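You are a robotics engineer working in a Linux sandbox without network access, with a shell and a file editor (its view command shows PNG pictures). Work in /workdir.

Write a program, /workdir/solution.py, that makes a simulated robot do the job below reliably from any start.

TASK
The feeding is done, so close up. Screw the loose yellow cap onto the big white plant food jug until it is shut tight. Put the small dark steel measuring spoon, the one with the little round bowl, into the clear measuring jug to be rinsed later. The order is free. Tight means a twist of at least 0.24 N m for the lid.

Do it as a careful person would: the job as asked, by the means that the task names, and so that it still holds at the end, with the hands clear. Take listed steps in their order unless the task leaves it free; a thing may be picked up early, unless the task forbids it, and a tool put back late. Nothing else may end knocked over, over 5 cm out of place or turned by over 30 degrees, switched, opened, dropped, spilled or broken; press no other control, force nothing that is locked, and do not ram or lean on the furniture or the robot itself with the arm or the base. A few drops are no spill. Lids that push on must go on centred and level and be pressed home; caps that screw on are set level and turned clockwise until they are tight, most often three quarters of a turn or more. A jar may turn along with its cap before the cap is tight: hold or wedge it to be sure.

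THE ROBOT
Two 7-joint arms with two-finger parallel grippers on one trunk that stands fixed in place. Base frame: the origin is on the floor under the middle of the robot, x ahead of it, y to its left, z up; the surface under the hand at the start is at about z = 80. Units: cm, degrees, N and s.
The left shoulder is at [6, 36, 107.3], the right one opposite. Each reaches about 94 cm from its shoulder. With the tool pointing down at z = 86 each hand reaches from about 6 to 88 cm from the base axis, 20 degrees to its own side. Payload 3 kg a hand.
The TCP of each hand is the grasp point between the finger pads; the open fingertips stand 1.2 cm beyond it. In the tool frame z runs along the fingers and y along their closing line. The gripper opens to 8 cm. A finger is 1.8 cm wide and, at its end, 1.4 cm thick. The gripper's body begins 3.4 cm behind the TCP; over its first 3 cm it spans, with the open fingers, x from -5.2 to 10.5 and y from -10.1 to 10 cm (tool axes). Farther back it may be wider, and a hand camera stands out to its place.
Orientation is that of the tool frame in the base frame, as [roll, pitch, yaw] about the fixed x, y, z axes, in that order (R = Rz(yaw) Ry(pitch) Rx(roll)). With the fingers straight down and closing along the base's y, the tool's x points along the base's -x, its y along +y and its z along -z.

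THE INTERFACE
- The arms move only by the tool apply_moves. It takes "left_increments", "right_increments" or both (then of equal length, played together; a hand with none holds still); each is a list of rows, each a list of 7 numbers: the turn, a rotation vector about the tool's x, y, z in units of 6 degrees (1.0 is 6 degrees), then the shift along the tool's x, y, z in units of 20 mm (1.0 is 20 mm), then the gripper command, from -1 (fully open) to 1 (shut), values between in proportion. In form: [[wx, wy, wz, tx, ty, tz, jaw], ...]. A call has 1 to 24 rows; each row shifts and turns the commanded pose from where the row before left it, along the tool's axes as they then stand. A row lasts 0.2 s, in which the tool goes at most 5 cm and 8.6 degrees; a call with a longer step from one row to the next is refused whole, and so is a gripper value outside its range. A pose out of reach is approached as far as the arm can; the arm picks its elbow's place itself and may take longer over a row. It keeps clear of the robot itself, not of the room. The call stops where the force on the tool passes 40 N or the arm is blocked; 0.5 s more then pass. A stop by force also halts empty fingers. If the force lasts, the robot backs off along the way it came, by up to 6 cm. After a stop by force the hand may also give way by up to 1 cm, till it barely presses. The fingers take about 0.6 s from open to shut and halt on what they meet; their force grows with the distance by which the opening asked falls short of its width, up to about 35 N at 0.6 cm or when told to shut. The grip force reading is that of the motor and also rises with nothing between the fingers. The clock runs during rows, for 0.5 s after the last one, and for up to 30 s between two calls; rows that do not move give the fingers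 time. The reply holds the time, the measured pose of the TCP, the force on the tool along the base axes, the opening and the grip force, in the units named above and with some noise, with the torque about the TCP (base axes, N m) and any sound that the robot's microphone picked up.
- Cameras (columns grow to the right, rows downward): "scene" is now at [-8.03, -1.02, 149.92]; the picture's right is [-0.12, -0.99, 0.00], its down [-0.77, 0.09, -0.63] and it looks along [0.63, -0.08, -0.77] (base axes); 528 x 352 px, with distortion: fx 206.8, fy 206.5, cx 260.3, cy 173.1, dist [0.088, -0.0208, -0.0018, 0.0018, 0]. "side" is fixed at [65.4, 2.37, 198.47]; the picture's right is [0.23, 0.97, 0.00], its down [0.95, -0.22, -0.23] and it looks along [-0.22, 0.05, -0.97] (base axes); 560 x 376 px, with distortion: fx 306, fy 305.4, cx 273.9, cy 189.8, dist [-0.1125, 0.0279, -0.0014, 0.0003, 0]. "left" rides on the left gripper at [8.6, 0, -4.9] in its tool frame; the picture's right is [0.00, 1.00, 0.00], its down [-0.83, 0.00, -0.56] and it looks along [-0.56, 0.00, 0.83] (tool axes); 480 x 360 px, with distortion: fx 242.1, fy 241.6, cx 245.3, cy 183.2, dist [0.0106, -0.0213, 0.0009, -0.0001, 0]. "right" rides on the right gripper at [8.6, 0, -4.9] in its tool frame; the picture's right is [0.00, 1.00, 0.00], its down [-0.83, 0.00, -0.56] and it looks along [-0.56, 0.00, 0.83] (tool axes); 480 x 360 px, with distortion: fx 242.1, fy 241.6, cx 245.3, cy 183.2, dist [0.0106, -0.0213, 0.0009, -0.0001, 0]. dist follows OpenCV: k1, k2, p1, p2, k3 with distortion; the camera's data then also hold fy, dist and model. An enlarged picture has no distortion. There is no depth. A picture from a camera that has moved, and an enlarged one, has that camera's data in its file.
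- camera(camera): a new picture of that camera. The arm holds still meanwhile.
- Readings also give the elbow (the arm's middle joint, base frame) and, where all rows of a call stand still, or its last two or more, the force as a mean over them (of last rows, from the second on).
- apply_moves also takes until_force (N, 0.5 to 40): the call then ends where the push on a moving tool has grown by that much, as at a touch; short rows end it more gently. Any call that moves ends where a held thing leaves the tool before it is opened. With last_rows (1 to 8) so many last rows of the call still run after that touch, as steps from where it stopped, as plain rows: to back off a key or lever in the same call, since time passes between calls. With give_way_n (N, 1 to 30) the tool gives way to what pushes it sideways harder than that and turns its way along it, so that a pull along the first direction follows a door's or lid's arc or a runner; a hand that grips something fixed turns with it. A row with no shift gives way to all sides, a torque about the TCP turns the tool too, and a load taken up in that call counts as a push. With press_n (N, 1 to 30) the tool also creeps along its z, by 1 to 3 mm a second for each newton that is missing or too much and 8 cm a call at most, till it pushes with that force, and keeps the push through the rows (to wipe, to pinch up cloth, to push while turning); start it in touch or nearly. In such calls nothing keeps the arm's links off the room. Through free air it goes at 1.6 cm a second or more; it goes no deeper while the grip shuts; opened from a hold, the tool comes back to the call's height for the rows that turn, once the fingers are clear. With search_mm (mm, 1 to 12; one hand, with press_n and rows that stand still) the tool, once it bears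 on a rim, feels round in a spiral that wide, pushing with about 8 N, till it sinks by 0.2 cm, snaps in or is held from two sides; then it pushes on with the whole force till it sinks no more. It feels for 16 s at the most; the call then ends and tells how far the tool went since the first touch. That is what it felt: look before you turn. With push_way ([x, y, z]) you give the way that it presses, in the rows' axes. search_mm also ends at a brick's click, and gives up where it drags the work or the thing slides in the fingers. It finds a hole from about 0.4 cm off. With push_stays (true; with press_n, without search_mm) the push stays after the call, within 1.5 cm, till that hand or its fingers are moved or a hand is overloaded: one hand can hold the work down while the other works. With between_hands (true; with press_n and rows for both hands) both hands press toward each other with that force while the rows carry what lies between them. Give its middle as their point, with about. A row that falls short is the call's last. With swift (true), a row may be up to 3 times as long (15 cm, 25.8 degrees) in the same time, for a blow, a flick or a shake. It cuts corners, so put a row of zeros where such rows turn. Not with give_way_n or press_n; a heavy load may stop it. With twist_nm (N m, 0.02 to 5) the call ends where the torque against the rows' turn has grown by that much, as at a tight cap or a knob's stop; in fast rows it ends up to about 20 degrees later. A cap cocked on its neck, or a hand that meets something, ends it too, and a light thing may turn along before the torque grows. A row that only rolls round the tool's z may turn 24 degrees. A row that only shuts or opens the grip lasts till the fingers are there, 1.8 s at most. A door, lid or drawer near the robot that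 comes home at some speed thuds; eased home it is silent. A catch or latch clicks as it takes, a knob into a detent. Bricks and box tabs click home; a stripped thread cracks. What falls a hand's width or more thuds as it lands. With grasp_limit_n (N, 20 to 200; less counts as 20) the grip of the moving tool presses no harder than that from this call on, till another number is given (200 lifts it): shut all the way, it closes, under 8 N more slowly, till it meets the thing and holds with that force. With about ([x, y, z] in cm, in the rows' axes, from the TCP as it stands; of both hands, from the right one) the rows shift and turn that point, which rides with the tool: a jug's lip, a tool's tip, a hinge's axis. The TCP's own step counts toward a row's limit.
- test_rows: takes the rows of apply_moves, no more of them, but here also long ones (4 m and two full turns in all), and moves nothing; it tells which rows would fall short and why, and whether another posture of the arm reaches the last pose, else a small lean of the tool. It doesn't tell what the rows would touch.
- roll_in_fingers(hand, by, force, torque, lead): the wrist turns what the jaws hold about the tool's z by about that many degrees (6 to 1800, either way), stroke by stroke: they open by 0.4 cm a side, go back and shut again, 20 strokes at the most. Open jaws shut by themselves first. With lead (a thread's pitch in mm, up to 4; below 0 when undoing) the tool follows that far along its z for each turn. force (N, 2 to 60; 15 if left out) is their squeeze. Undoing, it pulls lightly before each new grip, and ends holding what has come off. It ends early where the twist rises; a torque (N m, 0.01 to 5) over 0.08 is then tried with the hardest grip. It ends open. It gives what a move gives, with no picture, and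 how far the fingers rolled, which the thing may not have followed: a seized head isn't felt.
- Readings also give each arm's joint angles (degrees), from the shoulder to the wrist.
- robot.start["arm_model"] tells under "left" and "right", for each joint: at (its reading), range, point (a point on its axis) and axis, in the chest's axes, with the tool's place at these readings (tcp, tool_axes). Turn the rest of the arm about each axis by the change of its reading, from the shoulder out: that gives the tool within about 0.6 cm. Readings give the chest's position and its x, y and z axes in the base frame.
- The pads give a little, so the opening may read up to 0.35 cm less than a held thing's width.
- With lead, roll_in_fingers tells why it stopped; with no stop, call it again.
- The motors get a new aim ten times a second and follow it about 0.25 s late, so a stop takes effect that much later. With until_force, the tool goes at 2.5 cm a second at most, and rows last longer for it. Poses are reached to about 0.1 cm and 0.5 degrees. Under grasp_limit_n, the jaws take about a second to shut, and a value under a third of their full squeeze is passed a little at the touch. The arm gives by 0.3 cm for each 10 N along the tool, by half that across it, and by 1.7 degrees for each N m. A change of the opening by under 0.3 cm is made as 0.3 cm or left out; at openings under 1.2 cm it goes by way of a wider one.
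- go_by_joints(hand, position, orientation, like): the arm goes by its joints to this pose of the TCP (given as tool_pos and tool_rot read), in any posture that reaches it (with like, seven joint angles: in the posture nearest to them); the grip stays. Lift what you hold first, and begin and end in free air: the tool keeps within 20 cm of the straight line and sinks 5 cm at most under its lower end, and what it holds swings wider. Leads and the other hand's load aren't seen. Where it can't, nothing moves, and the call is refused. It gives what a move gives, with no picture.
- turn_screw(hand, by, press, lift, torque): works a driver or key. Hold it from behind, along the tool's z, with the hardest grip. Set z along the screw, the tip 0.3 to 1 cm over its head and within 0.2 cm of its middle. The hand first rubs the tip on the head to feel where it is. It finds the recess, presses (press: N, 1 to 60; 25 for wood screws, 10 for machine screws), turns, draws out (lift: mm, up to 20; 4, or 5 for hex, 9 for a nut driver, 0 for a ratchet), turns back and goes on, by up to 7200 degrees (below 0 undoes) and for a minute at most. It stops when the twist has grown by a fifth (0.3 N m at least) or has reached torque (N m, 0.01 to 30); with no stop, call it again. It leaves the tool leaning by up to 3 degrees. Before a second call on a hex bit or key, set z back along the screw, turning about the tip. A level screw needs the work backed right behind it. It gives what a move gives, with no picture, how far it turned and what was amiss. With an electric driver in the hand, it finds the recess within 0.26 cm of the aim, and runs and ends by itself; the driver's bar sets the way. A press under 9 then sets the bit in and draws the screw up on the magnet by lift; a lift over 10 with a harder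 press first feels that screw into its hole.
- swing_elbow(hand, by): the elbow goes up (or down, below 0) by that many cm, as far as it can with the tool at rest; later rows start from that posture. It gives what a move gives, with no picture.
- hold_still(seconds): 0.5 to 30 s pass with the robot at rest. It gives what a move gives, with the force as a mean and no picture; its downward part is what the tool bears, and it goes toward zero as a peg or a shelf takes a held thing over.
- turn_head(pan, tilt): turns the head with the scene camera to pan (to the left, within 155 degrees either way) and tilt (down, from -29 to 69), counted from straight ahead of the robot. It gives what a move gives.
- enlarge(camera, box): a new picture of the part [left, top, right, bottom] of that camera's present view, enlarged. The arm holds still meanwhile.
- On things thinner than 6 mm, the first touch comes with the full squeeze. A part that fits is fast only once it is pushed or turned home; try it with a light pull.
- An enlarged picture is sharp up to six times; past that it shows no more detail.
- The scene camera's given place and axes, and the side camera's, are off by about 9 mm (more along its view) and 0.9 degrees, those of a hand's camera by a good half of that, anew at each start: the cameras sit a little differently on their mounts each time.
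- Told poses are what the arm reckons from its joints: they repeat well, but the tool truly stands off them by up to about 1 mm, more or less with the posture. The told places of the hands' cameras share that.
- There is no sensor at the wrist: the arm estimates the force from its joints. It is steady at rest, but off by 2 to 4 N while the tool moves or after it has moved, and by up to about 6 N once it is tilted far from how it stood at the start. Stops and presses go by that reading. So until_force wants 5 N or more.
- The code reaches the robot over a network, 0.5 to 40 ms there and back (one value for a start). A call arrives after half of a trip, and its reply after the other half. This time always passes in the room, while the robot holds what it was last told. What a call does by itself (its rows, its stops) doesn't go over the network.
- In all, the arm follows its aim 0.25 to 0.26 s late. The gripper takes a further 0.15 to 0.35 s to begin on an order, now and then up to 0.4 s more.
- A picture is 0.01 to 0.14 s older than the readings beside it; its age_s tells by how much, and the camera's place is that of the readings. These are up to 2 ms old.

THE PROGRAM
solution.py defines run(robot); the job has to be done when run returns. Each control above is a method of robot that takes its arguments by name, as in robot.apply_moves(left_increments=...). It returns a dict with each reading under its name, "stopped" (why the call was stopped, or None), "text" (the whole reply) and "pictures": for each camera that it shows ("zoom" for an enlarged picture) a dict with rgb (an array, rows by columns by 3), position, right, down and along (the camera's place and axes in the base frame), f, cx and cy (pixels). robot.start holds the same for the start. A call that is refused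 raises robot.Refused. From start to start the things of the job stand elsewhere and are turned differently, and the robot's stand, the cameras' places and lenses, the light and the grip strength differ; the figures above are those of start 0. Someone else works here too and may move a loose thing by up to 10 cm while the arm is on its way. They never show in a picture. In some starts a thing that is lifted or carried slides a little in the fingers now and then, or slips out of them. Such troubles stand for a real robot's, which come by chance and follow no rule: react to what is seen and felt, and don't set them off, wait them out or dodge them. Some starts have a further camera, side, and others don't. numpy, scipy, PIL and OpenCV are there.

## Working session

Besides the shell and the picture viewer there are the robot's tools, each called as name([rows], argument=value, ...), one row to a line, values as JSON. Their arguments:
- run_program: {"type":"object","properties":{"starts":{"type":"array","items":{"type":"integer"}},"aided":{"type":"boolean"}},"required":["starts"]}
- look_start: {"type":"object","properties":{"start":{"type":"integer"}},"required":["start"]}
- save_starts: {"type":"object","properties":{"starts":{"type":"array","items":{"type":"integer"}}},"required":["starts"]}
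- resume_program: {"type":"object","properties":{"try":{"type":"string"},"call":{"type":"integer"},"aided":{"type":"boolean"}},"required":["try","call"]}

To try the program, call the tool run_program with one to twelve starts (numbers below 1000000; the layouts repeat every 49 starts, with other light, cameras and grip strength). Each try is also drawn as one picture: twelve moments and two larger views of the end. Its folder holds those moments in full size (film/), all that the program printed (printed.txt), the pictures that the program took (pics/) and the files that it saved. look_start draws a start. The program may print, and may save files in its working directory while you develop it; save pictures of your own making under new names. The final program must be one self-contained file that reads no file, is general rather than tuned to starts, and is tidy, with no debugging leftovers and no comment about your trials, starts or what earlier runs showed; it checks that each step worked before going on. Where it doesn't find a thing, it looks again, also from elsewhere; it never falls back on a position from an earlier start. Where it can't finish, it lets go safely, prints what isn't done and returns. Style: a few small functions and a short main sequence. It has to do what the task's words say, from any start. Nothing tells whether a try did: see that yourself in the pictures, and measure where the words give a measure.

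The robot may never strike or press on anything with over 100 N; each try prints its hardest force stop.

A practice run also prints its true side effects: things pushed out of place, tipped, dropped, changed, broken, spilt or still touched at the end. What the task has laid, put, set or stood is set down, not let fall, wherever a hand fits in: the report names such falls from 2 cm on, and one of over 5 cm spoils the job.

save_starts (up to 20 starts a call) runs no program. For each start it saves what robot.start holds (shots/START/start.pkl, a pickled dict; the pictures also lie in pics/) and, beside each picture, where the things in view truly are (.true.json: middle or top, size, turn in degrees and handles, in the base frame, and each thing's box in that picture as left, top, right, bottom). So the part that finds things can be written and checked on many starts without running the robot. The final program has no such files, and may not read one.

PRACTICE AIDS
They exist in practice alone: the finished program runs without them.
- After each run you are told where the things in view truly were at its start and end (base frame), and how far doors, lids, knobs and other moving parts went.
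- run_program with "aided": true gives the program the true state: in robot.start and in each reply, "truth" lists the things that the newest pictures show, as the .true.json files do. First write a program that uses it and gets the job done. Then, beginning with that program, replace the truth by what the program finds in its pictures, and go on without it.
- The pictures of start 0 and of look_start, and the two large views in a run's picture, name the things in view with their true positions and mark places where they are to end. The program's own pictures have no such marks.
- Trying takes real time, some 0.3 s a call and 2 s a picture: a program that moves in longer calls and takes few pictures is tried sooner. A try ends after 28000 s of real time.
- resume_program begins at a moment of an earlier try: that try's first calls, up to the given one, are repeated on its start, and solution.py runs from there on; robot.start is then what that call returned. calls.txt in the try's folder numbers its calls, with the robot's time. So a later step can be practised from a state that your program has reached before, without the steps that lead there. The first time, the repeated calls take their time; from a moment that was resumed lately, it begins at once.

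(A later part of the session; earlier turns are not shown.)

run_program(starts=[1,2,3,4,5,6,7,8], aided=true)

```text
start 1: the program ran to its end; ended at 127 s after 89 calls; force stops 0; side effects: none; picture: runs/016_start1/film.png
truly, at the start (base frame, cm): plant food jug middle [30.1, -25.0, 93.4], turned -112.0 degrees; measuring spoon middle [76.0, 0.6, 80.4], turned -25.0 degrees; measuring jug middle [57.1, 16.5, 87.3], turned -90.0 degrees
truly, at the end (base frame, cm): plant food jug middle [30.1, -24.9, 93.4], turned -116.0 degrees; measuring spoon middle [56.2, 19.1, 85.0], turned -44.0 degrees; measuring jug middle [57.1, 16.5, 87.3], turned -90.0 degrees; grow bag rim middle [37.9, 53.6, 99.3]; lid middle [30.1, -24.9, 106.1], turned -26.0 degrees
close_jug: the cap did not go onto the neck

start 2: the program ran to its end; ended at 116 s after 75 calls; force stops 0; side effects: none; picture: runs/016_start2/film.png
truly, at the start (base frame, cm): plant food jug middle [51.3, -26.7, 93.4], turned 113.0 degrees; measuring spoon middle [81.0, 5.6, 80.4], turned -25.0 degrees; measuring jug middle [62.1, 21.5, 87.3], turned -90.0 degrees; sack top middle [100.4, -24.5, 113.2]
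truly, at the end (base frame, cm): plant food jug middle [51.3, -26.7, 93.4], turned 111.0 degrees; measuring spoon middle [61.1, 24.2, 85.0], turned -44.0 degrees; measuring jug middle [62.1, 21.6, 87.3], turned -90.0 degrees; grow bag rim middle [42.9, 58.6, 99.3]; lid middle [51.3, -26.7, 106.1], turned -39.0 degrees

start 3: the program ran to its end; ended at 149 s after 98 calls; force stops 0; side effects: none; picture: runs/016_start3/film.png
truly, at the start (base frame, cm): plant food jug middle [27.0, -0.5, 93.4], turned 169.0 degrees; measuring spoon middle [76.0, 10.6, 80.4], turned -25.0 degrees; measuring jug middle [57.1, 26.5, 87.3], turned -90.0 degrees; pouch top middle [76.9, -5.8, 92.7]; grow bag rim middle [37.9, 63.6, 99.3]
truly, at the end (base frame, cm): plant food jug middle [27.1, -0.5, 93.4], turned 168.0 degrees; measuring spoon middle [56.0, 29.3, 85.2], turned -45.0 degrees; measuring jug middle [57.1, 26.5, 87.3], turned -90.0 degrees; grow bag rim middle [37.9, 63.6, 99.3]
close_jug: the hand met something above the cap
close_jug: the hand met something above the cap
close_jug: the hand met something above the cap

start 4: the program ran to its end; ended at 90 s after 76 calls; force stops 0; side effects: none; picture: runs/016_start4/film.png
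truly, at the start (base frame, cm): plant food jug middle [46.6, -20.9, 93.4], turned -10.0 degrees; measuring spoon middle [76.0, -14.4, 80.4], turned -25.0 degrees; measuring jug middle [57.1, 1.5, 87.3], turned -90.0 degrees
truly, at the end (base frame, cm): plant food jug middle [46.6, -20.9, 93.4], turned -10.0 degrees; measuring spoon middle [56.4, 4.7, 85.1], turned -69.0 degrees; measuring jug middle [57.1, 1.6, 87.3], turned -90.0 degrees; grow bag rim middle [37.9, 38.6, 99.3]
close_jug: there is no free way for the right arm
close_jug: there is no free way for the right arm
close_jug: there is no free way for the right arm

start 5: the program ran to its end; ended at 120 s after 74 calls; force stops 0; side effects: none; picture: runs/016_start5/film.png
truly, at the start (base frame, cm): plant food jug middle [39.6, -8.2, 93.4], turned -147.0 degrees; measuring spoon middle [76.0, 5.6, 80.4], turned -25.0 degrees; measuring jug middle [57.1, 21.5, 87.3], turned -90.0 degrees; grow bag rim middle [37.9, 58.6, 99.3]
truly, at the end (base frame, cm): plant food jug middle [39.5, -8.3, 93.4], turned -149.0 degrees; measuring spoon middle [55.9, 24.1, 85.1], turned -42.0 degrees; measuring jug middle [57.1, 21.5, 87.3], turned -90.0 degrees; grow bag rim middle [37.9, 58.6, 99.3]

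start 6: the program ran to its end; ended at 145 s after 98 calls; force stops 0; side effects: none; picture: runs/016_start6/film.png
truly, at the start (base frame, cm): plant food jug middle [30.5, -6.3, 93.4], turned -68.0 degrees; measuring spoon middle [76.0, 5.6, 80.4], turned -25.0 degrees; measuring jug middle [57.1, 21.5, 87.3], turned -90.0 degrees
truly, at the end (base frame, cm): plant food jug middle [30.5, -6.3, 93.4], turned -68.0 degrees; measuring spoon middle [56.0, 24.2, 85.1], turned -44.0 degrees; measuring jug middle [57.1, 21.6, 87.3], turned -90.0 degrees; grow bag rim middle [37.9, 58.6, 99.3]
close_jug: the hand met something above the cap
close_jug: the hand met something above the cap
close_jug: the hand met something above the cap

start 7: the program ran to its end; ended at 95 s after 73 calls; force stops 0; side effects: feed jug/cap is still touched; picture: runs/016_start7/film.png
truly, at the start (base frame, cm): plant food jug middle [43.2, 0.3, 93.4], turned -27.0 degrees; measuring spoon middle [76.0, 10.6, 80.4], turned -25.0 degrees; measuring jug middle [57.1, 26.5, 87.3], turned -90.0 degrees
truly, at the end (base frame, cm): plant food jug middle [43.2, 0.3, 93.4], turned -27.0 degrees; measuring spoon middle [74.6, 11.5, 80.4], turned -26.0 degrees; measuring jug middle [57.1, 26.5, 87.3], turned -90.0 degrees; lid middle [39.8, 15.0, 123.7], turned -90.0 degrees
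rinse_spoon: the left hand did not get through
rinse_spoon: there is no room for the hand
rinse_spoon: there is no room for the hand
close_jug: it found no way there; nothing moved
close_jug: it found no way there; nothing moved
close_jug: it found no way there; nothing moved
, in travel
    arm.go(ends[1])
    ~~~~~~^^^^^^^^^
  File "solution.py", line 361, in go
    if self.call('go_by_joints', hand=self.name, position=posture.position.tolist(), orientation=angles.tolist(),
       ~~~~~~~~~^^^^^^^^^^^^^^^^^^^^^^^^^^^^^^^^^^^^^^^^^^^^^^^^^^^^^^^^^^^^^^^^^^^^^^^^^^^^^^^^^^^^^^^^^^^^^^^^^
                 like=self.solve(posture).tolist()):
                 ^^^^^^^^^^^^^^^^^^^^^^^^^^^^^^^^^^
  File "solution.py", line 323, in call
    self.reply = getattr(self.robot, control)(**arguments)
                 ~~~~~~~~~~~~~~~~~~~~~~~~~~~~^^^^^^^^^^^^^
  File "solution.py", line 708, in call
    r = getattr(self._robot, name)(**k)
           ~~~~~~~~~~~~^^
Refused: it found no way there; nothing moved

start 8: the program ran to its end; ended at 85 s after 71 calls; force stops 0; side effects: feed jug/cap is still touched; picture: runs/016_start8/film.png
truly, at the start (base frame, cm): plant food jug middle [50.1, -25.9, 93.4], turned -174.0 degrees; measuring spoon middle [81.0, -19.4, 80.4], turned -25.0 degrees; measuring jug middle [62.1, -3.5, 87.3], turned -90.0 degrees
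truly, at the end (base frame, cm): plant food jug middle [50.1, -25.9, 93.4], turned -174.0 degrees; measuring spoon middle [61.0, -0.8, 85.1], turned -42.0 degrees; measuring jug middle [62.1, -3.5, 87.3], turned -90.0 degrees; lid middle [44.6, -15.2, 123.5], turned -90.0 degrees; grow bag rim middle [42.9, 33.6, 99.3]
close_jug: there is no free way for the right arm
close_jug: it found no way there; nothing moved
close_jug: there is no free way for the right arm
Traceback (most recent call last):
  File "solution.py", line 734, in run
    _run(_Spy(robot))
    ~~~~^^^^^^^^^^^^^
  File "solution.py", line 663, in run
    bench.park()
    ~~~~~~~~~~^^
  File "solution.py", line 437, in park
    self.travel(arm, arm.rest)
    ~~~~~~~~~~~^^^^^^^^^^^^^^^
  File "solution.py", line 427, in travel
    raise Trouble(f'there is no free way for the {arm.name} arm')
<run_path>.Trouble: there is no free way for the right arm
```

```bash
cd /workdir && cat dev/main.py
```

```text
"""Puts the measuring spoon into the measuring jug and screws the cap onto the plant food jug.

Lengths are in cm, angles in degrees. A place is (x, y, yaw). "Beaker" is the clear measuring jug.
"""
import itertools
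from typing import NamedTuple

import cv2
import numpy as np
from scipy.spatial.transform import Rotation

UP = np.array([0.0, 0.0, 1.0])
TABLE = 80.0
BENCH = np.array([56.0, 0.0, TABLE])
NECK_TOP, RIM_TOP = TABLE + 26.8, TABLE + 14.6
CAP_HEIGHT, CAP_RADIUS = 2.2, 2.4
CAP_GRIP = 1.6
CAMERA, SIGHT = np.array([8.6, 0.0, -4.9]), np.array([-0.56, 0.0, 0.83])


class Trouble(Exception):
    """A step did not work."""


# Geometry

def direction(degrees):
    a = np.radians(degrees)
    return np.stack([np.cos(a), np.sin(a), 0 * a], -1)


def turn(vector):
    return cv2.Rodrigues(np.asarray(vector, float))[0]


def at(place, height):
    return np.array([place[0], place[1], height])


def apart(a, b):
    return np.hypot(a[0] - b[0], a[1] - b[1])


def grid(*axes):
    return np.array(list(itertools.product(*axes)), float)


def strokes(corners):
    return np.stack([corners[:-1], corners[1:]], 1)


def line(start, end, count=8):
    return strokes(np.linspace(start, end, count + 1))


def ring(radius, height, count=24):
    return strokes(radius * direction(np.linspace(0, 360, count + 1)) + height * UP)


def mirrored(model):
    return np.vstack([model, model * [1, -1, 1]])


def placed(model, places):
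    """The model's points at each of the places."""
    x, y, yaw = places.reshape(-1, 3).T.reshape(3, -1, *[1] * (model.ndim - 1))
    flat = (model[..., 0] + 1j * model[..., 1]) * np.exp(1j * np.radians(yaw)) + x + 1j * y
    return np.stack(np.broadcast_arrays(flat.real, flat.imag, model[..., 2]), -1)


def climb(score, start, steps):
    """Pattern search for the nearest peak of a score that takes many candidates at once."""
    best, moves = np.array(start, float), grid(*[(0, -s, s) if s else (0,) for s in steps])
    for _ in range(4):
        for _ in range(8):
            scores = score(best + moves)
            best = best + moves[scores.argmax()]
            if scores.argmax() == 0:
                break
        moves = moves / 2
    return best, float(scores.max())


# Seeing: each thing is a set of short strokes that should lie along edges of the picture.

NECK = np.vstack([ring(2.0, NECK_TOP), ring(2.09, NECK_TOP - 1.1, 16)])
RINGS = {'cap': ring(2.3, TABLE + CAP_HEIGHT), 'spoon': ring(1.96, TABLE + 1.9), 'neck': NECK, 'jug': NECK,
         'beaker': np.vstack([ring(5.88, RIM_TOP), ring(4.92, TABLE + 0.1, 16)])}
SPOON = np.vstack([RINGS['spoon'], mirrored(line((-1.7, 1.35, TABLE + 1.75), (-9.4, 0.85, TABLE + 0.3), 14))])
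FINGERS = mirrored(np.vstack([
    line((.88, 4.9, .96), (.88, 4.9, -.55), 12), line((.88, 4.82, -.55), (-.88, 4.82, -.55)),
    line((.88, 4.83, -.55), (.88, 5.53, -1.7), 6), line((.88, 4, .96), (.88, 5.38, .96), 10),
    line((.88, 5.38, .96), (.88, 5.38, -.55), 6), line((-.88, 4, -.55), (-.88, 4.7, -.55), 6)]))
GOOD_FIT = {'cap': 0.35, 'spoon': 0.32, 'neck': 0.3, 'jug': 0.31, 'beaker': 0.25}


class View:
    """A picture with its camera, and the direction and clarity of its edges."""

    def __init__(self, picture, shift=0.0, roll=0.0):
        self.picture = picture
        self.eye = np.array(picture['position']) + shift
        self.axes = np.array([picture['right'], picture['down'], picture['along']])
        self.axes = self.axes @ turn(np.radians(roll) * self.axes[2]).T
        self.rgb = cv2.GaussianBlur(picture['rgb'].astype(np.float32), (0, 0), 0.8)
        edges = ((cv2.Sobel(self.rgb, -1, 0, 1) - 1j * cv2.Sobel(self.rgb, -1, 1, 0)) ** 2).sum(2)
        strength = np.abs(edges)
        edges /= strength + cv2.GaussianBlur(strength, (0, 0), 2) + 3 * np.median(strength) + 20
        self.edges = np.float32(np.dstack([edges.real, edges.imag]))

    def project(self, points):
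        """Pixels, as column + i row."""
        x, y, z = np.moveaxis(np.float32(points - self.eye) @ np.float32(self.axes.T), -1, 0)
        z = np.maximum(z, np.hypot(x, y) / 2 + 1e-3)
        x, y, p = x / z, y / z, self.picture
        k1, k2, p1, p2, k3 = p.get('dist', [0] * 5)
        r = x * x + y * y
        bulge = 1 + r * (k1 + r * (k2 + r * k3)) + 2 * (p1 * y + p2 * x)
        return p['cx'] + p['f'] * (x * bulge + p2 * r) + 1j * (p['cy'] + p.get('fy', p['f']) * (y * bulge + p1 * r))

    def agreement(self, models):
        """How well each model's strokes lie along edges."""
        ends = self.project(models)
        way = np.exp(2j * np.angle(ends[..., 1] - ends[..., 0]))
        edges = sample(self.edges, ends.mean(-1))
        return (edges[..., 0] * way.real + edges[..., 1] * way.imag).mean(-1)

    def colours(self, place, radius, height):
        return sample(self.rgb, self.project(placed(ring(radius, height)[:, 0], place)))[0]

    def fit(self, model, place, turning=0):
        return climb(lambda places: self.agreement(placed(model, places)), place, (0.1, 0.1, turning))


def sample(image, pixels):
    return cv2.remap(image, np.float32(pixels.real), np.float32(pixels.imag), cv2.INTER_LINEAR)


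def yellowness(rgb):
    return (rgb[..., :2].min(-1) - rgb[..., 2]) / (rgb.max(-1) + 20)


def mount_error(picture, tcp, R):
    """Where the open fingers show in a hand's picture tells how its camera is shifted and rolled."""
    view = View(picture)
    eye, along = (view.eye - tcp) @ R, view.axes[2] @ R

    def score(errors):
        rolls = Rotation.from_rotvec(np.radians(errors[:, 3:]) * along).as_matrix()
        seen = eye + (FINGERS - eye - errors[:, None, None, :3]) @ rolls[:, None]
        return view.agreement(tcp + seen @ R.T)

    errors = grid(*[np.arange(-1.6, 1.61, 0.125)] * 3, [0])
    peaks = [climb(score, errors[i], (0.06, 0.06, 0.06, 0.5)) for i in np.argsort(-score(errors))[:5]]
    return max(peaks, key=lambda peak: peak[1])


def ring_peaks(view, rings, near, span):
    """The places within span of near where level rings fit the picture best."""
    p = view.picture
    rows, columns = np.indices(view.rgb.shape[:2])[:, ::2, ::2]
    rays = np.dstack([(columns - p['cx']) / p['f'], (rows - p['cy']) / p['f'], np.ones(rows.shape)]) @ view.axes
    places = (view.eye + rays * (rings[0, 0, 2] - view.eye[2]) / np.minimum(rays[..., 2:], -1e-3)) * [1, 1, 0]
    within = np.abs(places[..., :2] - near[:2]).max(-1) < span
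    scores = np.zeros(rows.shape, np.float32)
    for row in np.flatnonzero(within.any(1)):
        scores[row, within[row]] = view.agreement(rings + places[row, within[row]][:, None, None])
    peaks = (scores == cv2.dilate(scores, np.ones((3, 3)))) & (scores > 0.05)
    return places[peaks][np.argsort(-scores[peaks])[:12]]


def jug_outline(eye):
    """The near edge of the jug's foot and its two sides, as seen from eye, in the jug's own axes."""
    way = direction(np.linspace(0, 360, 49))
    foot = strokes(way / np.linalg.norm(way / [8.26, 5.8, 1], 5.3, 1)[:, None] + (TABLE + 1.3) * UP)
    near = np.cross(eye - foot[:, 0], foot[:, 1] - foot[:, 0])[:, 2] > 0
    return np.vstack([foot[near]] + [line(end + 2 * UP, end + 12 * UP) for end in foot[near != np.roll(near, 1), 0]])


def judge_cap(view, place, score):
    wall, around = yellowness(view.colours(place, 2.3, TABLE + 1.5)), yellowness(view.colours(place, 4.5, TABLE + 1))
    return place, score * (np.percentile(wall, 80) - np.median(around) > 0.1)


def judge_spoon(view, place, score):
    turned = place + grid([0], [0], range(0, 360, 3))
    place, score = view.fit(SPOON, turned[view.agreement(placed(SPOON, turned)).argmax()], 1)
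    bowl, around = view.colours(place, 1.5, TABLE + 1.9), view.colours(place, 3.3, TABLE + 1)
    return place, score * (np.median(bowl) < 0.65 * np.median(around))


def judge_jug(view, place, score):
    best, shifts = (0.0, 0), grid(*[np.arange(-1.2, 1.3, 0.4)] * 2, [0])
    for yaw in range(0, 180, 4):
        body = jug_outline((view.eye - place) @ turn(np.radians(yaw) * UP))
        if len(body):
            best = max(best, (view.agreement(placed(body, place + shifts + yaw * UP)).max(), yaw))
    return place + best[1] * UP, (score + best[0]) / 2


def find(view, name, near, span):
    """The place of a thing within span of near, or None."""
    judge = {'cap': judge_cap, 'spoon': judge_spoon, 'jug': judge_jug}.get(name)
    found = [view.fit(RINGS[name], place) for place in ring_peaks(view, RINGS[name], near, span)]
    if judge:
        found = [judge(view, *candidate) for candidate in found]
    place, score = max(found, key=lambda candidate: candidate[1], default=(None, 0))
    note('find', name, place, score)
    return place if score > GOOD_FIT[name] else None


# Moving

# Balls around the forearm (inward, back from the wrist, radius) and the hand (tool axes, radius).
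FOREARM = np.array([(-0.5, 0, 5.2), (4, 0, 5.2), (8.2, 0, 5), (9, 6, 3.6), (8.5, 10, 3.3), (8, 14, 3.3),
                    (5.2, 18, 4.5), (0.5, 22, 5.7), (0, 28, 5.7), (0, 34, 5.7)])
HAND = np.array([(0, 0, z, 4.6) for z in (-13, -17, -21, -24.5)]
                + [(0, y, -5.5, 2) for y in np.linspace(-8.3, 8.3, 9)]
                + [(0, y, z, 3) for y in np.linspace(-7.5, 7.5, 5) for z in (-8, -11)]
                + [(0, y, z, 1.1) for y in (-5, 0, 5) for z in (0, -2)]
                + [(8.7, 0, -5.3, 2), (5.5, 0, -8, 1.5), (-3.6, 0, -7.4, 1.9), (-3.6, 0, -9.5, 1.9)])


class Posture(NamedTuple):
    """The fingers point down, the camera behind them looking toward heading.

    Lean swings the fingers forward from there; swing turns the elbow outward.
    """
    position: np.ndarray
    heading: float
    lean: float = 0.0
    swing: float = 0.0

    @property
    def axes(self):
        return Rotation.from_euler('yz', [180 - self.lean, self.heading], degrees=True).as_matrix()

    def moved(self, by):
        return self._replace(position=self.position + by)


class Arm:
    def __init__(self, robot, name):
        model, chest = robot.start['arm_model'][name], np.array(robot.start['chest position'])
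        self.robot, self.name, self.side = robot, name, 1 if name == 'left' else -1
        self.reply, self.jaw, self.swing = robot.start, -1.0, 0.0
        self.zero, self.limits = np.array(model['at']), np.array(model['range']) + [6, -6]
        self.points, self.axes = np.array(model['point']) + chest, np.array(model['axis'])
        self.axes /= np.linalg.norm(self.axes, axis=1, keepdims=True)
        self.tcp, self.tool = model['tcp'] + chest, Rotation.from_matrix(np.transpose(model['tool_axes'])).as_matrix()
        self.shoulder = self.points[0]
        self.rest = Posture(np.array([36.0, 50.0 * self.side, TABLE + 55]), 0, -20)
        self.mount = mount_error(robot.start['pictures'][name], *self.pose())[0]

    def read(self, what):
        return np.array(self.reply[f'{self.name}_{what}'], float)

    def pose(self):
        return self.read('tool_pos'), Rotation.from_euler('xyz', self.read('tool_rot'), degrees=True).as_matrix()

    def posture(self):
        position, R = self.pose()
        heading = np.degrees(np.arctan2(-R[0, 1], R[1, 1]))
        return Posture(position, heading, np.degrees(np.arctan2(R[:, 2] @ direction(heading), -R[2, 2])), self.swing)

    def bearing(self, place):
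        return np.degrees(np.arctan2(place[1] - self.shoulder[1], place[0] - self.shoulder[0]))

    def forward(self, joints):
        """The tool's position and axes, and each joint's point and axis."""
        R, t, points, axes = np.eye(3), np.zeros(3), [], []
        for point, axis, angle in zip(self.points, self.axes, np.radians(joints - self.zero)):
            points.append(R @ point + t)
            axes.append(R @ axis)
            R = R @ turn(axis * angle)
            t = points[-1] - R @ point
        return R @ self.tcp + t, R @ self.tool, np.array(points), np.array(axes)

    def solve(self, posture):
        """The joint angles of a posture, or None if it is out of reach."""
        R = posture.axes
        flange = posture.position - 20.7 * R[:, 2]
        out = flange - self.shoulder
        if np.linalg.norm(out) > 81:
            return None
        out /= np.linalg.norm(out)
        across = turn(out * np.radians(-self.side * posture.swing)) @ np.cross(UP, out)
        bearing = self.bearing(flange)
        joints = np.array([-self.side * bearing, 20, 0, 100, 0, 70, self.side * (posture.heading - bearing)])
        for _ in range(40):
            tcp, tool, points, axes = self.forward(joints)
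            elbow = points[3]
            error = np.r_[posture.position - tcp, 20 * cv2.Rodrigues(R @ tool.T)[0].ravel(),
                          across @ (self.shoulder - elbow)]
            if np.linalg.norm(error) < 0.03:
                joints[6] = (joints[6] - self.limits[6, 0]) % 360 + self.limits[6, 0]
                within = (joints >= self.limits[:, 0]).all() and (joints <= self.limits[:, 1]).all()
                return joints if within and joints[3] > 38 else None
            jacobian = np.vstack([np.cross(axes, tcp - points).T, 20 * axes.T,
                                  np.cross(axes, elbow - points) @ across * (np.arange(7) < 3)])
            step = np.degrees(jacobian.T @ np.linalg.solve(jacobian @ jacobian.T + 0.3 * np.eye(7), error))
            joints = joints + step * min(1, 20 / np.abs(step).max())
        return None

    def raised(self, posture, height):
        """The posture lifted to a height, drawn toward the shoulder as far as reach asks; None if it can't be."""
        lift = max(height - posture.position[2], 0) * UP
        for back in range(0, 19, 3):
            high = posture.moved(lift - back * direction(self.bearing(posture.position)))
            if self.solve(high) is not None:
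                return high
        return None

    def balls(self, joints):
        tcp, tool, points, axes = self.forward(joints)
        elbow, wrist = points[3], points[4]
        back = axes[4] * np.sign(axes[4] @ (elbow - wrist))
        centres = [tcp + HAND[:, :3] @ tool.T, wrist - self.side * FOREARM[:, :1] * axes[5] + FOREARM[:, 1:2] * back,
                   elbow + np.outer([-6, 0, 6], axes[3])]
        return np.vstack(centres), np.r_[HAND[:, 3], FOREARM[:, 2], 6, 6, 6]

    def call(self, control, **arguments):
        self.reply = getattr(self.robot, control)(**arguments)
        return self.reply['stopped']

    def rows(self, rows, **options):
        rows = [[*map(float, row), self.jaw] for row in rows]
        return self.call('apply_moves', **{f'{self.name}_increments': rows}, **options)

    def grip(self, width):
        self.jaw = 1 - width / 4
        self.rows(np.zeros((2, 6)))
        return float(self.read('width'))

    def holds(self):
        return self.jaw == 1 and self.read('width') > 0.8

    def slide(self, posture, step=2.0, **options):
        """Moves the tool along a straight line; tells whether it was stopped on the way."""
        start, tool = self.pose()
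        spin = Rotation.from_matrix(tool.T @ posture.axes).as_rotvec()
        shift = (posture.position - start) @ tool
        count = int(max(np.linalg.norm(shift) / step, np.degrees(np.linalg.norm(spin)) / 7)) + 1
        rows = [np.r_[np.degrees(spin) / 6, shift @ turn(spin * i / count) / 2] / count for i in range(count)]
        return any(self.rows(rows[i:i + 24], **options) for i in range(0, count, 24))

    def move(self, posture, step=2.0):
        if self.slide(posture, step) or np.linalg.norm(self.pose()[0] - posture.position) > 1:
            raise Trouble(f'the {self.name} hand did not get through')
        note('move', self.name, self.read('joint angles') - self.solve(posture) if self.solve(posture) is not None else None)

    def touch(self, posture):
        """Goes gently toward a posture till it is there or meets something; gives the height reached."""
        self.slide(posture, 0.3, until_force=5)
        return self.pose()[0][2]

    def go(self, posture):
        """Goes through free air, by the joints."""
        angles = Rotation.from_matrix(posture.axes).as_euler('xyz', degrees=True)
        self.swing = posture.swing
        if self.call('go_by_joints', hand=self.name, position=posture.position.tolist(), orientation=angles.tolist(),
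                     like=self.solve(posture).tolist()):
            raise Trouble(f'the {self.name} arm was stopped on its way')

    def view(self):
        picture = self.robot.camera(camera=self.name)['pictures'][self.name]
        return View(picture, self.pose()[1] @ self.mount[:3], self.mount[3])


def solid(beside, above):
    """The distance from a body, given how far one is beside it and above it."""
    return np.hypot(np.maximum(beside, 0), np.maximum(above, 0)) + np.minimum(np.maximum(beside, above), 0)


class Bench:
    """The robot's two arms and what is known of the things in front of it."""

    def __init__(self, robot):
        self.robot, self.places = robot, {}
        self.arms = [Arm(robot, 'left'), Arm(robot, 'right')]

    def clearance(self, arm, joints):
        """The smallest gap between the arm and the two jugs."""
        if joints is None:
            return -np.inf
        centres, radii = arm.balls(joints)
        z = centres[:, 2]
        gaps = [z - TABLE + 5]
        if 'jug' in self.places:
            x, y, _ = ((centres - self.places['jug']) @ turn(np.radians(self.places['jug'][2]) * UP)).T
            gaps += [solid(solid(np.abs(x) - 6.5, np.abs(y) - 3.9) - 2, z - NECK_TOP + 2.3),
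                     solid(np.hypot(x, y) - CAP_RADIUS, z - NECK_TOP - 0.6)]
        if 'beaker' in self.places:
            away = apart(centres.T, self.places['beaker'])
            gaps += [solid(away - 7.2, z - RIM_TOP), solid(away - 10.2, z - RIM_TOP + 1)]
        return float((np.min(gaps, 0) - radii).min())

    def room(self, arm, posture):
        """The smallest gap on the way down to a working posture."""
        return min(self.clearance(arm, arm.solve(posture.moved(height * UP))) for height in (0, 7, 14))

    def choose(self, options, ample=3.0):
        """The first of the options (arm, posture) that has ample room, else the one with the most."""
        best, most = None, 0.3
        for arm, posture in options:
            room = self.room(arm, posture)
            if room > most + 0.15:
                best, most = (arm, posture), room
            if most > ample:
                break
        note('choose', best and (best[0].name, best[1]), most)
        if best is None:
            raise Trouble('there is no room for the hand')
        return best

    def travel(self, arm, goal):
        """Rises, crosses over by the joints as low as is safe, and comes down."""
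        for other in self.arms:
            if other is not arm and goal is not arm.rest:
                self.park(other)
        start = arm.posture()
        for height in TABLE + np.array([26, 32, 38, 44, 50]):
            ends = [arm.raised(start, height), arm.raised(goal, height)]
            if all(ends) and min(self.clearance(arm, joints) for joints in np.linspace(*map(arm.solve, ends), 16)) > 4:
                break
        else:
            raise Trouble(f'there is no free way for the {arm.name} arm')
        if np.linalg.norm(ends[0].position - start.position) > 0.5:
            arm.move(ends[0], 3)
        arm.go(ends[1])
        if np.linalg.norm(ends[1].position - goal.position) > 0.5:
            arm.move(goal)

    def park(self, *arms):
        for arm in arms or self.arms:
            if np.linalg.norm(arm.pose()[0] - arm.rest.position) > 2:
                self.travel(arm, arm.rest)

    def by_distance(self, place):
        return sorted(self.arms, key=lambda arm: apart(arm.shoulder, place))

    def head_view(self, centre, half):
        """An enlarged picture of the part of the bench around centre."""
        whole = View(self.robot.camera(camera='scene')['pictures']['scene'])
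        pixels = whole.project(at(centre, TABLE) + grid([-half, half], [-half, half], [0, 12]))
        box = np.clip([pixels.real.min(), pixels.imag.min(), pixels.real.max(), pixels.imag.max()],
                      0, whole.rgb.shape[1::-1] * 2)
        return View(self.robot.enlarge(camera='scene', box=box.astype(int).tolist())['pictures']['zoom'])

    def hand_views(self, target, arms=None):
        """Pictures of a point from above, each from another side."""
        for lean, aside in ((-26, 0), (-10, 0), (-10, 50), (-10, -50), (5, 0)):
            for arm in arms or self.by_distance(target):
                posture = Posture(target, arm.bearing(target) + aside, lean)
                sight, camera = posture.axes @ SIGHT, posture.axes @ CAMERA
                posture = posture.moved(sight * (TABLE + 40 + camera[2] - target[2]) / sight[2] - camera)
                if arm.solve(posture) is not None:
                    self.travel(arm, posture)
                    yield arm.view()
                    break

    def lookouts(self):
        """Pictures of the whole bench: from the head first, then from the hands."""
        self.park()
        self.robot.turn_head(pan=0, tilt=48)
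        yield self.head_view(BENCH, 38)
        for centre in BENCH + grid([-12, 15], [20, -20], [0]):
            yield self.head_view(centre, 24)
        for centre in BENCH + grid([-12, 15], [16, -16], [0]):
            yield next(self.hand_views(centre))

    def survey(self, *names):
        """Finds roughly where the things are."""
        missing = list(names)
        for view in self.lookouts():
            for name in list(missing):
                place = find(view, name, BENCH, 48)
                if place is not None:
                    self.places[name] = place
                    missing.remove(name)
            if not missing:
                return
        raise Trouble(f"can't find the {' or the '.join(missing)}")

    def inspect(self, name, arms=None):
        """Measures from above where a roughly known thing is."""
        rough = self.places[name]
        for view in self.hand_views(at(rough, RINGS[name][0, 0, 2]), arms):
            if self.look(view, name, 7):
                return
        raise Trouble(f'the {name} is not where it was')

    def look(self, view, name, span):
        """Updates a thing's place from a hand's picture; tells whether it shows within span of it."""
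        place = find(view, 'neck' if name == 'jug' else name, self.places[name], span)
        if place is not None:
            self.places[name] = at(place, self.places[name][2]) if name == 'jug' else place
        return place is not None

    def confirm(self, arm, name):
        """A last look from close by."""
        if not self.look(arm.view(), name, 2):
            raise Trouble(f'the {name} is not where it was')

    def holder(self):
        return next((arm for arm in self.arms if arm.holds()), None)


# The spoon

def spoon_grasp(place, swing):
    return Posture(at(place, TABLE + 1.45) - 8.0 * direction(place[2]), place[2], 10, swing)


def release_postures(bench, arm):
    """The spoon hangs into the beaker, the hand leaning out toward the free place where the spoon lay."""
    x, y, _ = bench.places['spoon'] - bench.places['beaker']
    headings = np.degrees(np.arctan2(y, x)) + np.array([0, 25, -25, -50, -75, -100, -125])
    rim = at(bench.places['beaker'], RIM_TOP + 0.9)
    return [(arm, Posture(rim - 2.5 * direction(heading), heading, -48)) for heading in headings]


def pick_up_spoon(bench):
    bench.survey('jug', 'beaker', 'spoon')
    for name in ('jug', 'beaker', 'spoon'):
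        bench.inspect(name)
    arm, grasp = bench.choose([(arm, spoon_grasp(bench.places['spoon'], swing)) for swing in (0, -25, 25, -45)
                               for arm in bench.arms], 1)
    bench.travel(arm, grasp.moved(9 * UP))
    bench.confirm(arm, 'spoon')
    grasp = spoon_grasp(bench.places['spoon'], grasp.swing)
    arm.grip(4)
    arm.move(grasp.moved(2.5 * UP))
    height = arm.touch(grasp.moved(-0.6 * UP))
    note('touch', height)
    if height > grasp.position[2] + 0.5:
        raise Trouble('the hand met something above the spoon')
    grasp = grasp._replace(position=at(grasp.position, height + 0.15))
    arm.move(grasp)
    note('width', arm.grip(0))
    arm.view()
    arm.move(grasp.moved(9 * UP), 1)
    arm.view()
    if not 1.2 < arm.read('width') < 2.9:
        raise Trouble('the spoon is not in the fingers')
    return arm


def put_spoon_in_beaker(bench, arm):
    bench.inspect('beaker', [arm])
    _, low = bench.choose((arm, posture.moved(4 * UP)) for _, posture in release_postures(bench, arm))
    low = low.moved(-4 * UP)
    bench.travel(arm, low._replace(lean=-58).moved(12 * UP))
    bench.head_view(bench.places['beaker'], 14)
    arm.move(low._replace(lean=-58).moved(5 * UP))
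    arm.slide(low, 0.5, until_force=6)
    arm.view()
    bench.head_view(bench.places['beaker'], 14)
    if not arm.holds():
        raise Trouble('the spoon slipped out of the fingers')
    arm.grip(3)
    arm.move(low.moved(12 * UP))
    arm.grip(8)


def rinse_spoon(bench):
    arm = bench.holder()
    if arm:
        bench.survey('beaker')
    put_spoon_in_beaker(bench, arm or pick_up_spoon(bench))
    next(bench.hand_views(at(bench.places['beaker'], RIM_TOP - 6)))
    bench.park()
    bench.head_view(bench.places['beaker'], 14)


# The cap

def neck_postures(bench, arm, lean, height):
    position = at(bench.places['jug'], height)
    return [(arm, Posture(position, arm.bearing(position) + aside, lean)) for aside in (0, -40, 40, -80, 80, -120, 120)]


def cap_grasps(bench):
    position = at(bench.places['cap'], TABLE + CAP_GRIP)
    arms = [arm for arm in bench.by_distance(bench.places['jug'])
            if any(bench.room(*option) > 3 for option in neck_postures(bench, arm, 0, NECK_TOP + 5))]
    return [(arm, Posture(position, arm.bearing(position) + aside, lean, swing))
            for lean in (0, 10, 18) for swing in (0, -25, 25) for arm in arms
            for aside in sorted(range(-180, 180, 20), key=abs)]


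def pick_up_cap(bench):
    bench.survey('jug', 'cap')
    for name in ('jug', 'cap'):
        bench.inspect(name)
    arm, grasp = bench.choose(cap_grasps(bench))
    bench.travel(arm, grasp.moved(7 * UP))
    bench.confirm(arm, 'cap')
    grasp = grasp._replace(position=at(bench.places['cap'], grasp.position[2]))
    arm.move(grasp.moved(3 * UP))
    if arm.touch(grasp) > grasp.position[2] + 0.4:
        raise Trouble('the hand met something above the cap')
    note('width', arm.grip(0))
    arm.view()
    arm.move(grasp.moved(7 * UP), 1)
    if abs(arm.read('width') - 2 * CAP_RADIUS) > 0.4:
        raise Trouble('the cap is not in the fingers')
    bench.grasp = grasp
    return arm


def set_cap_on_neck(bench, arm):
    _, high = bench.choose(neck_postures(bench, arm, bench.grasp.lean, NECK_TOP + 6))
    bench.travel(arm, high._replace(lean=-22).moved(5 * direction(high.heading) + 2 * UP))
    bench.confirm(arm, 'jug')
    seat = high._replace(position=at(bench.places['jug'], NECK_TOP))
    arm.move(seat.moved(3.5 * UP))
    arm.view()
    height = arm.touch(seat.moved(-0.6 * UP))
    note('seat', height)
    arm.view()
    if height > NECK_TOP + 0.5:
        arm.move(high)
        raise Trouble('the cap did not go onto the neck')
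    arm.grip(6.5)
    arm.move(seat._replace(lean=0))


def tighten_cap(bench, arm):
    arm.call('roll_in_fingers', hand=arm.name, by=720, force=30, torque=0.45, lead=4)
    note('roll', [l for l in arm.reply['text'].splitlines() if not l.startswith(('left', 'right', 'chest', 'head', 'time'))], arm.posture())
    arm.grip(8)
    arm.move(arm.posture().moved(7 * UP))
    arm.view()


def close_jug(bench):
    arm = bench.holder()
    if arm:
        bench.survey('jug')
        bench.inspect('jug', [arm])
    arm = arm or pick_up_cap(bench)
    set_cap_on_neck(bench, arm)
    tighten_cap(bench, arm)


def attempt(bench, step):
    for _ in range(3):
        try:
            return step(bench)
        except (Trouble, bench.robot.Refused) as trouble:
            print(f'{step.__name__}: {trouble}')
            note('TROUBLE', trouble)
            for arm in bench.arms:
                if not arm.holds():
                    arm.grip(8)


def run(robot):
    bench = Bench(robot)
    attempt(bench, rinse_spoon)
    attempt(bench, close_jug)
    bench.park()
    bench.head_view(BENCH, 38)
```

```bash
cd /workdir && cat dev/debug.py dev/build.sh dev/sum.sh dev/show.py dev/world.py dev/t17.py; ls runs | tail -12
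```

```text
import pickle as _pickle
import traceback as _traceback
_LOG, _TRUTH = [], {}
np.set_printoptions(precision=2, suppress=True, linewidth=200)
_NAMES = {'cap': 'lid', 'jug': 'plant food jug', 'neck': 'plant food jug', 'beaker': 'measuring jug', 'spoon': 'measuring spoon'}


def _write(text):
    with open('notes.txt', 'a') as f:
        f.write(text + '\n')


def note(*things):
    extra = ''
    if things[0] == 'find' and things[2] is not None and _NAMES[things[1]] in _TRUTH:
        t = _TRUTH[_NAMES[things[1]]]
        c = np.array(t['centre'], float)
        if things[1] == 'spoon': c = c + 4.1 * direction(t['yaw'])
        if things[1] == 'beaker': c = c - 1.5 * direction(t['yaw'])
        extra = f" ERR {things[2][:2] - c[:2]} yaw {t['yaw']}"
    _write('    ' + ' '.join(f'{t:.2f}' if isinstance(t, (float, np.floating)) else str(t) for t in things) + extra)


class _Spy:
    def __init__(self, robot):
        self._robot, self.start, self.Refused, self._n = robot, robot.start, robot.Refused, 0
        self._truth(robot.start)

    def _truth(self, reply):
        for t in reply.get('truth') or []:
            old = _TRUTH.get(t['name'])
            if t['name'] in _NAMES.values() and (old is None or np.abs(np.subtract(old['centre'], t['centre'])).max() > 0.25 or abs(old['yaw'] - t['yaw']) > 1.5 or abs(old['tilt'] - t['tilt']) > 1.5):
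                _write(f"    TRUTH {t['name']} {t['centre']} yaw {t['yaw']} tilt {t['tilt']}")
                _TRUTH[t['name']] = t
            elif t['name'] in _NAMES.values():
                old['centre'] = t['centre']

    def __getattr__(self, name):
        def call(**k):
            self._n += 1
            try:
                r = getattr(self._robot, name)(**k)
            except self.Refused as e:
                _write(f'{self._n} {name} REFUSED {e}')
                raise
            who = '<'.join(f.name for f in _traceback.extract_stack()[-2:-7:-1] if f.name not in ('call', 'rows', '<genexpr>', 'run', '_run'))
            h = k.get('hand') or ('left' if 'left_increments' in k else 'right' if 'right_increments' in k else None)
            text = f'{self._n} {name} {who}'
            if h:
                heard = [l for l in r['text'].splitlines() if l.startswith('heard')]
                text += f" t={r['time']} {h} {r[h + '_tool_pos']} {r[h + '_tool_rot']} w={r[h + '_width']} F={r[h + '_force']} T={r[h + '_wrist_torque']} {r['stopped'] or ''} {heard or ''}"
            _write(text)
            self._truth(r)
            if r.get('pictures'):
                _LOG.append((self._n, who, k, r['pictures'], r.get('truth'), dict(_LAST)))
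            elif 'left_tool_pos' in r:
                _LAST.update({a: b for a, b in r.items() if a.startswith(('left_', 'right_'))})
            return r
        return call


_LAST = {}
_run = run


def run(robot):
    try:
        _run(_Spy(robot))
    except Exception:
        print(_traceback.format_exc()[-900:])
    finally:
        _pickle.dump(({k: v for k, v in robot.start.items()}, _LOG), open('log.pkl', 'wb'))
cd /workdir && cat dev/main.py dev/debug.py > solution.py && python3 -c "import ast;ast.parse(open('solution.py').read())"
# sum.sh run  : short account of each try
for d in /workdir/runs/$1_start*; do echo "== $(basename $d)"; grep -E "$2" $d/notes.txt | cut -c1-${3:-200}; done
import sys,pickle,cv2,numpy as np
# show.py cols width run:n,n,n run:n ...
cols,W=int(sys.argv[1]),int(sys.argv[2]); ims=[]
for a in sys.argv[3:]:
    r,ns=a.split(':'); st,L=pickle.load(open(f'/workdir/runs/{r.replace("/","_start")}/log.pkl','rb'))
    for n,who,k,P,tr,last in L:
        if (ns[0].isdigit() and str(n) in ns.split(',')) or (not ns[0].isdigit() and any(x in who for x in ns.split(','))):
            im=list(P.values())[0]['rgb'][...,::-1]; H=W*3//4; s=min(W/im.shape[1],H/im.shape[0]); im=cv2.resize(im,None,fx=s,fy=s,interpolation=cv2.INTER_CUBIC if s>1 else cv2.INTER_AREA)
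            c=np.zeros((H,W,3),np.uint8); c[:im.shape[0],:im.shape[1]]=im[:H,:W]; cv2.putText(c,f'{r}:{n}',(4,14),0,.5,(0,0,255),1); ims.append(c)
while len(ims)%cols: ims.append(ims[0]*0)
cv2.imwrite('/workdir/dev/a.png',np.vstack([np.hstack(ims[i:i+cols]) for i in range(0,len(ims),cols)]))
import json,glob,numpy as np
from scipy.spatial.transform import Rotation as Rot
def truth(s):
    th={}
    for f in glob.glob(f'shots/{s}/pics/*.true.json'):
        for t in json.load(open(f))['things']: th[t['name']]=t
    j=np.array(th['plant food jug']['centre'][:2]); m=np.array(th['measuring jug']['centre'][:2])
    return dict(jug=j,jyaw=th['plant food jug']['yaw'],meas=m+[0,1.5],cap=m+[-17.1,-11.5],spoon=m+[18.9,-15.9],shift=m-[62.1,26.5])
def box(P,c,half,R,r=0):
    q=np.abs((P-c)@R)-(np.array(half)-r); return np.linalg.norm(np.maximum(q,0),axis=1)+np.minimum(q.max(1),0)-r
def cyl(P,c,r,top):
    q=np.c_[np.linalg.norm(P[:,:2]-c,axis=1)-r,P[:,2]-top]; return np.linalg.norm(np.maximum(q,0),axis=1)+np.minimum(q.max(1),0)
def Rz(a): return Rot.from_euler('z',a,degrees=True).as_matrix()
def clear(B,t):
    P=B[:,:3]; sh=np.r_[t['shift'],0]
    d=dict(jug=np.minimum(box(P,np.r_[t['jug'],88],[8.5,5.9,16.5],Rz(t['jyaw']),2),cyl(P,t['jug'],2.4,108)),
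      meas=np.minimum(cyl(P,t['meas'],6.3,94.7),box(P,np.r_[t['meas']-[0,7],86],[1,3.2,7.7],np.eye(3))),
      pouch=box(P,np.array([75.9,-2.2,85.4])+sh+5*np.array([.857*.68,-.515*.68,.73]),[7.6,2.6,10],Rot.from_euler('xz',[-43,-121],degrees=True).as_matrix(),1),
      bag=cyl(P,np.array([42.9,63.6])+sh[:2],19,104.6), table=P[:,2]-80)
    return {k:round(float((v-B[:,3]).min()),1) for k,v in d.items()}
import sys,time,pickle,types; sys.path.insert(0,'dev')
import main; from main import *; import world
last=[None]
def note(*a): last[0]=a
main.note=note
d=pickle.load(open('shots/0/start.pkl','rb')); b=Bench(types.SimpleNamespace(start=d)); print([a.mount for a in b.arms],[a.solve(a.rest) for a in b.arms])
for s in range(49):
    t=world.truth(s); b.places={'jug':np.r_[t['jug'],t['jyaw']],'beaker':np.r_[t['meas'],0],'cap':np.r_[t['cap'],0],'spoon':np.r_[t['spoon']+4.1*direction(-25)[:2],-25]}
    out=f'{s}'; t0=time.time()
    for f in (spoon_grasps,cap_grasps):
        try:
            a,p=b.choose(f(b)); c,r=a.balls(a.solve(p)); w=world.clear(np.c_[c,r],t)
            out+=f' | {a.name} h{p.heading:.0f} l{p.lean} s{p.swing} room {last[0][2]:.1f} pouch {w["pouch"]} bag {w["bag"]}'
        except Trouble: out+=' | NONE'
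    print(out,round(time.time()-t0,1))
014_start9
015_start1
015_start11
015_start5
016_start1
016_start2
016_start3
016_start4
016_start5
016_start6
016_start7
016_start8
```

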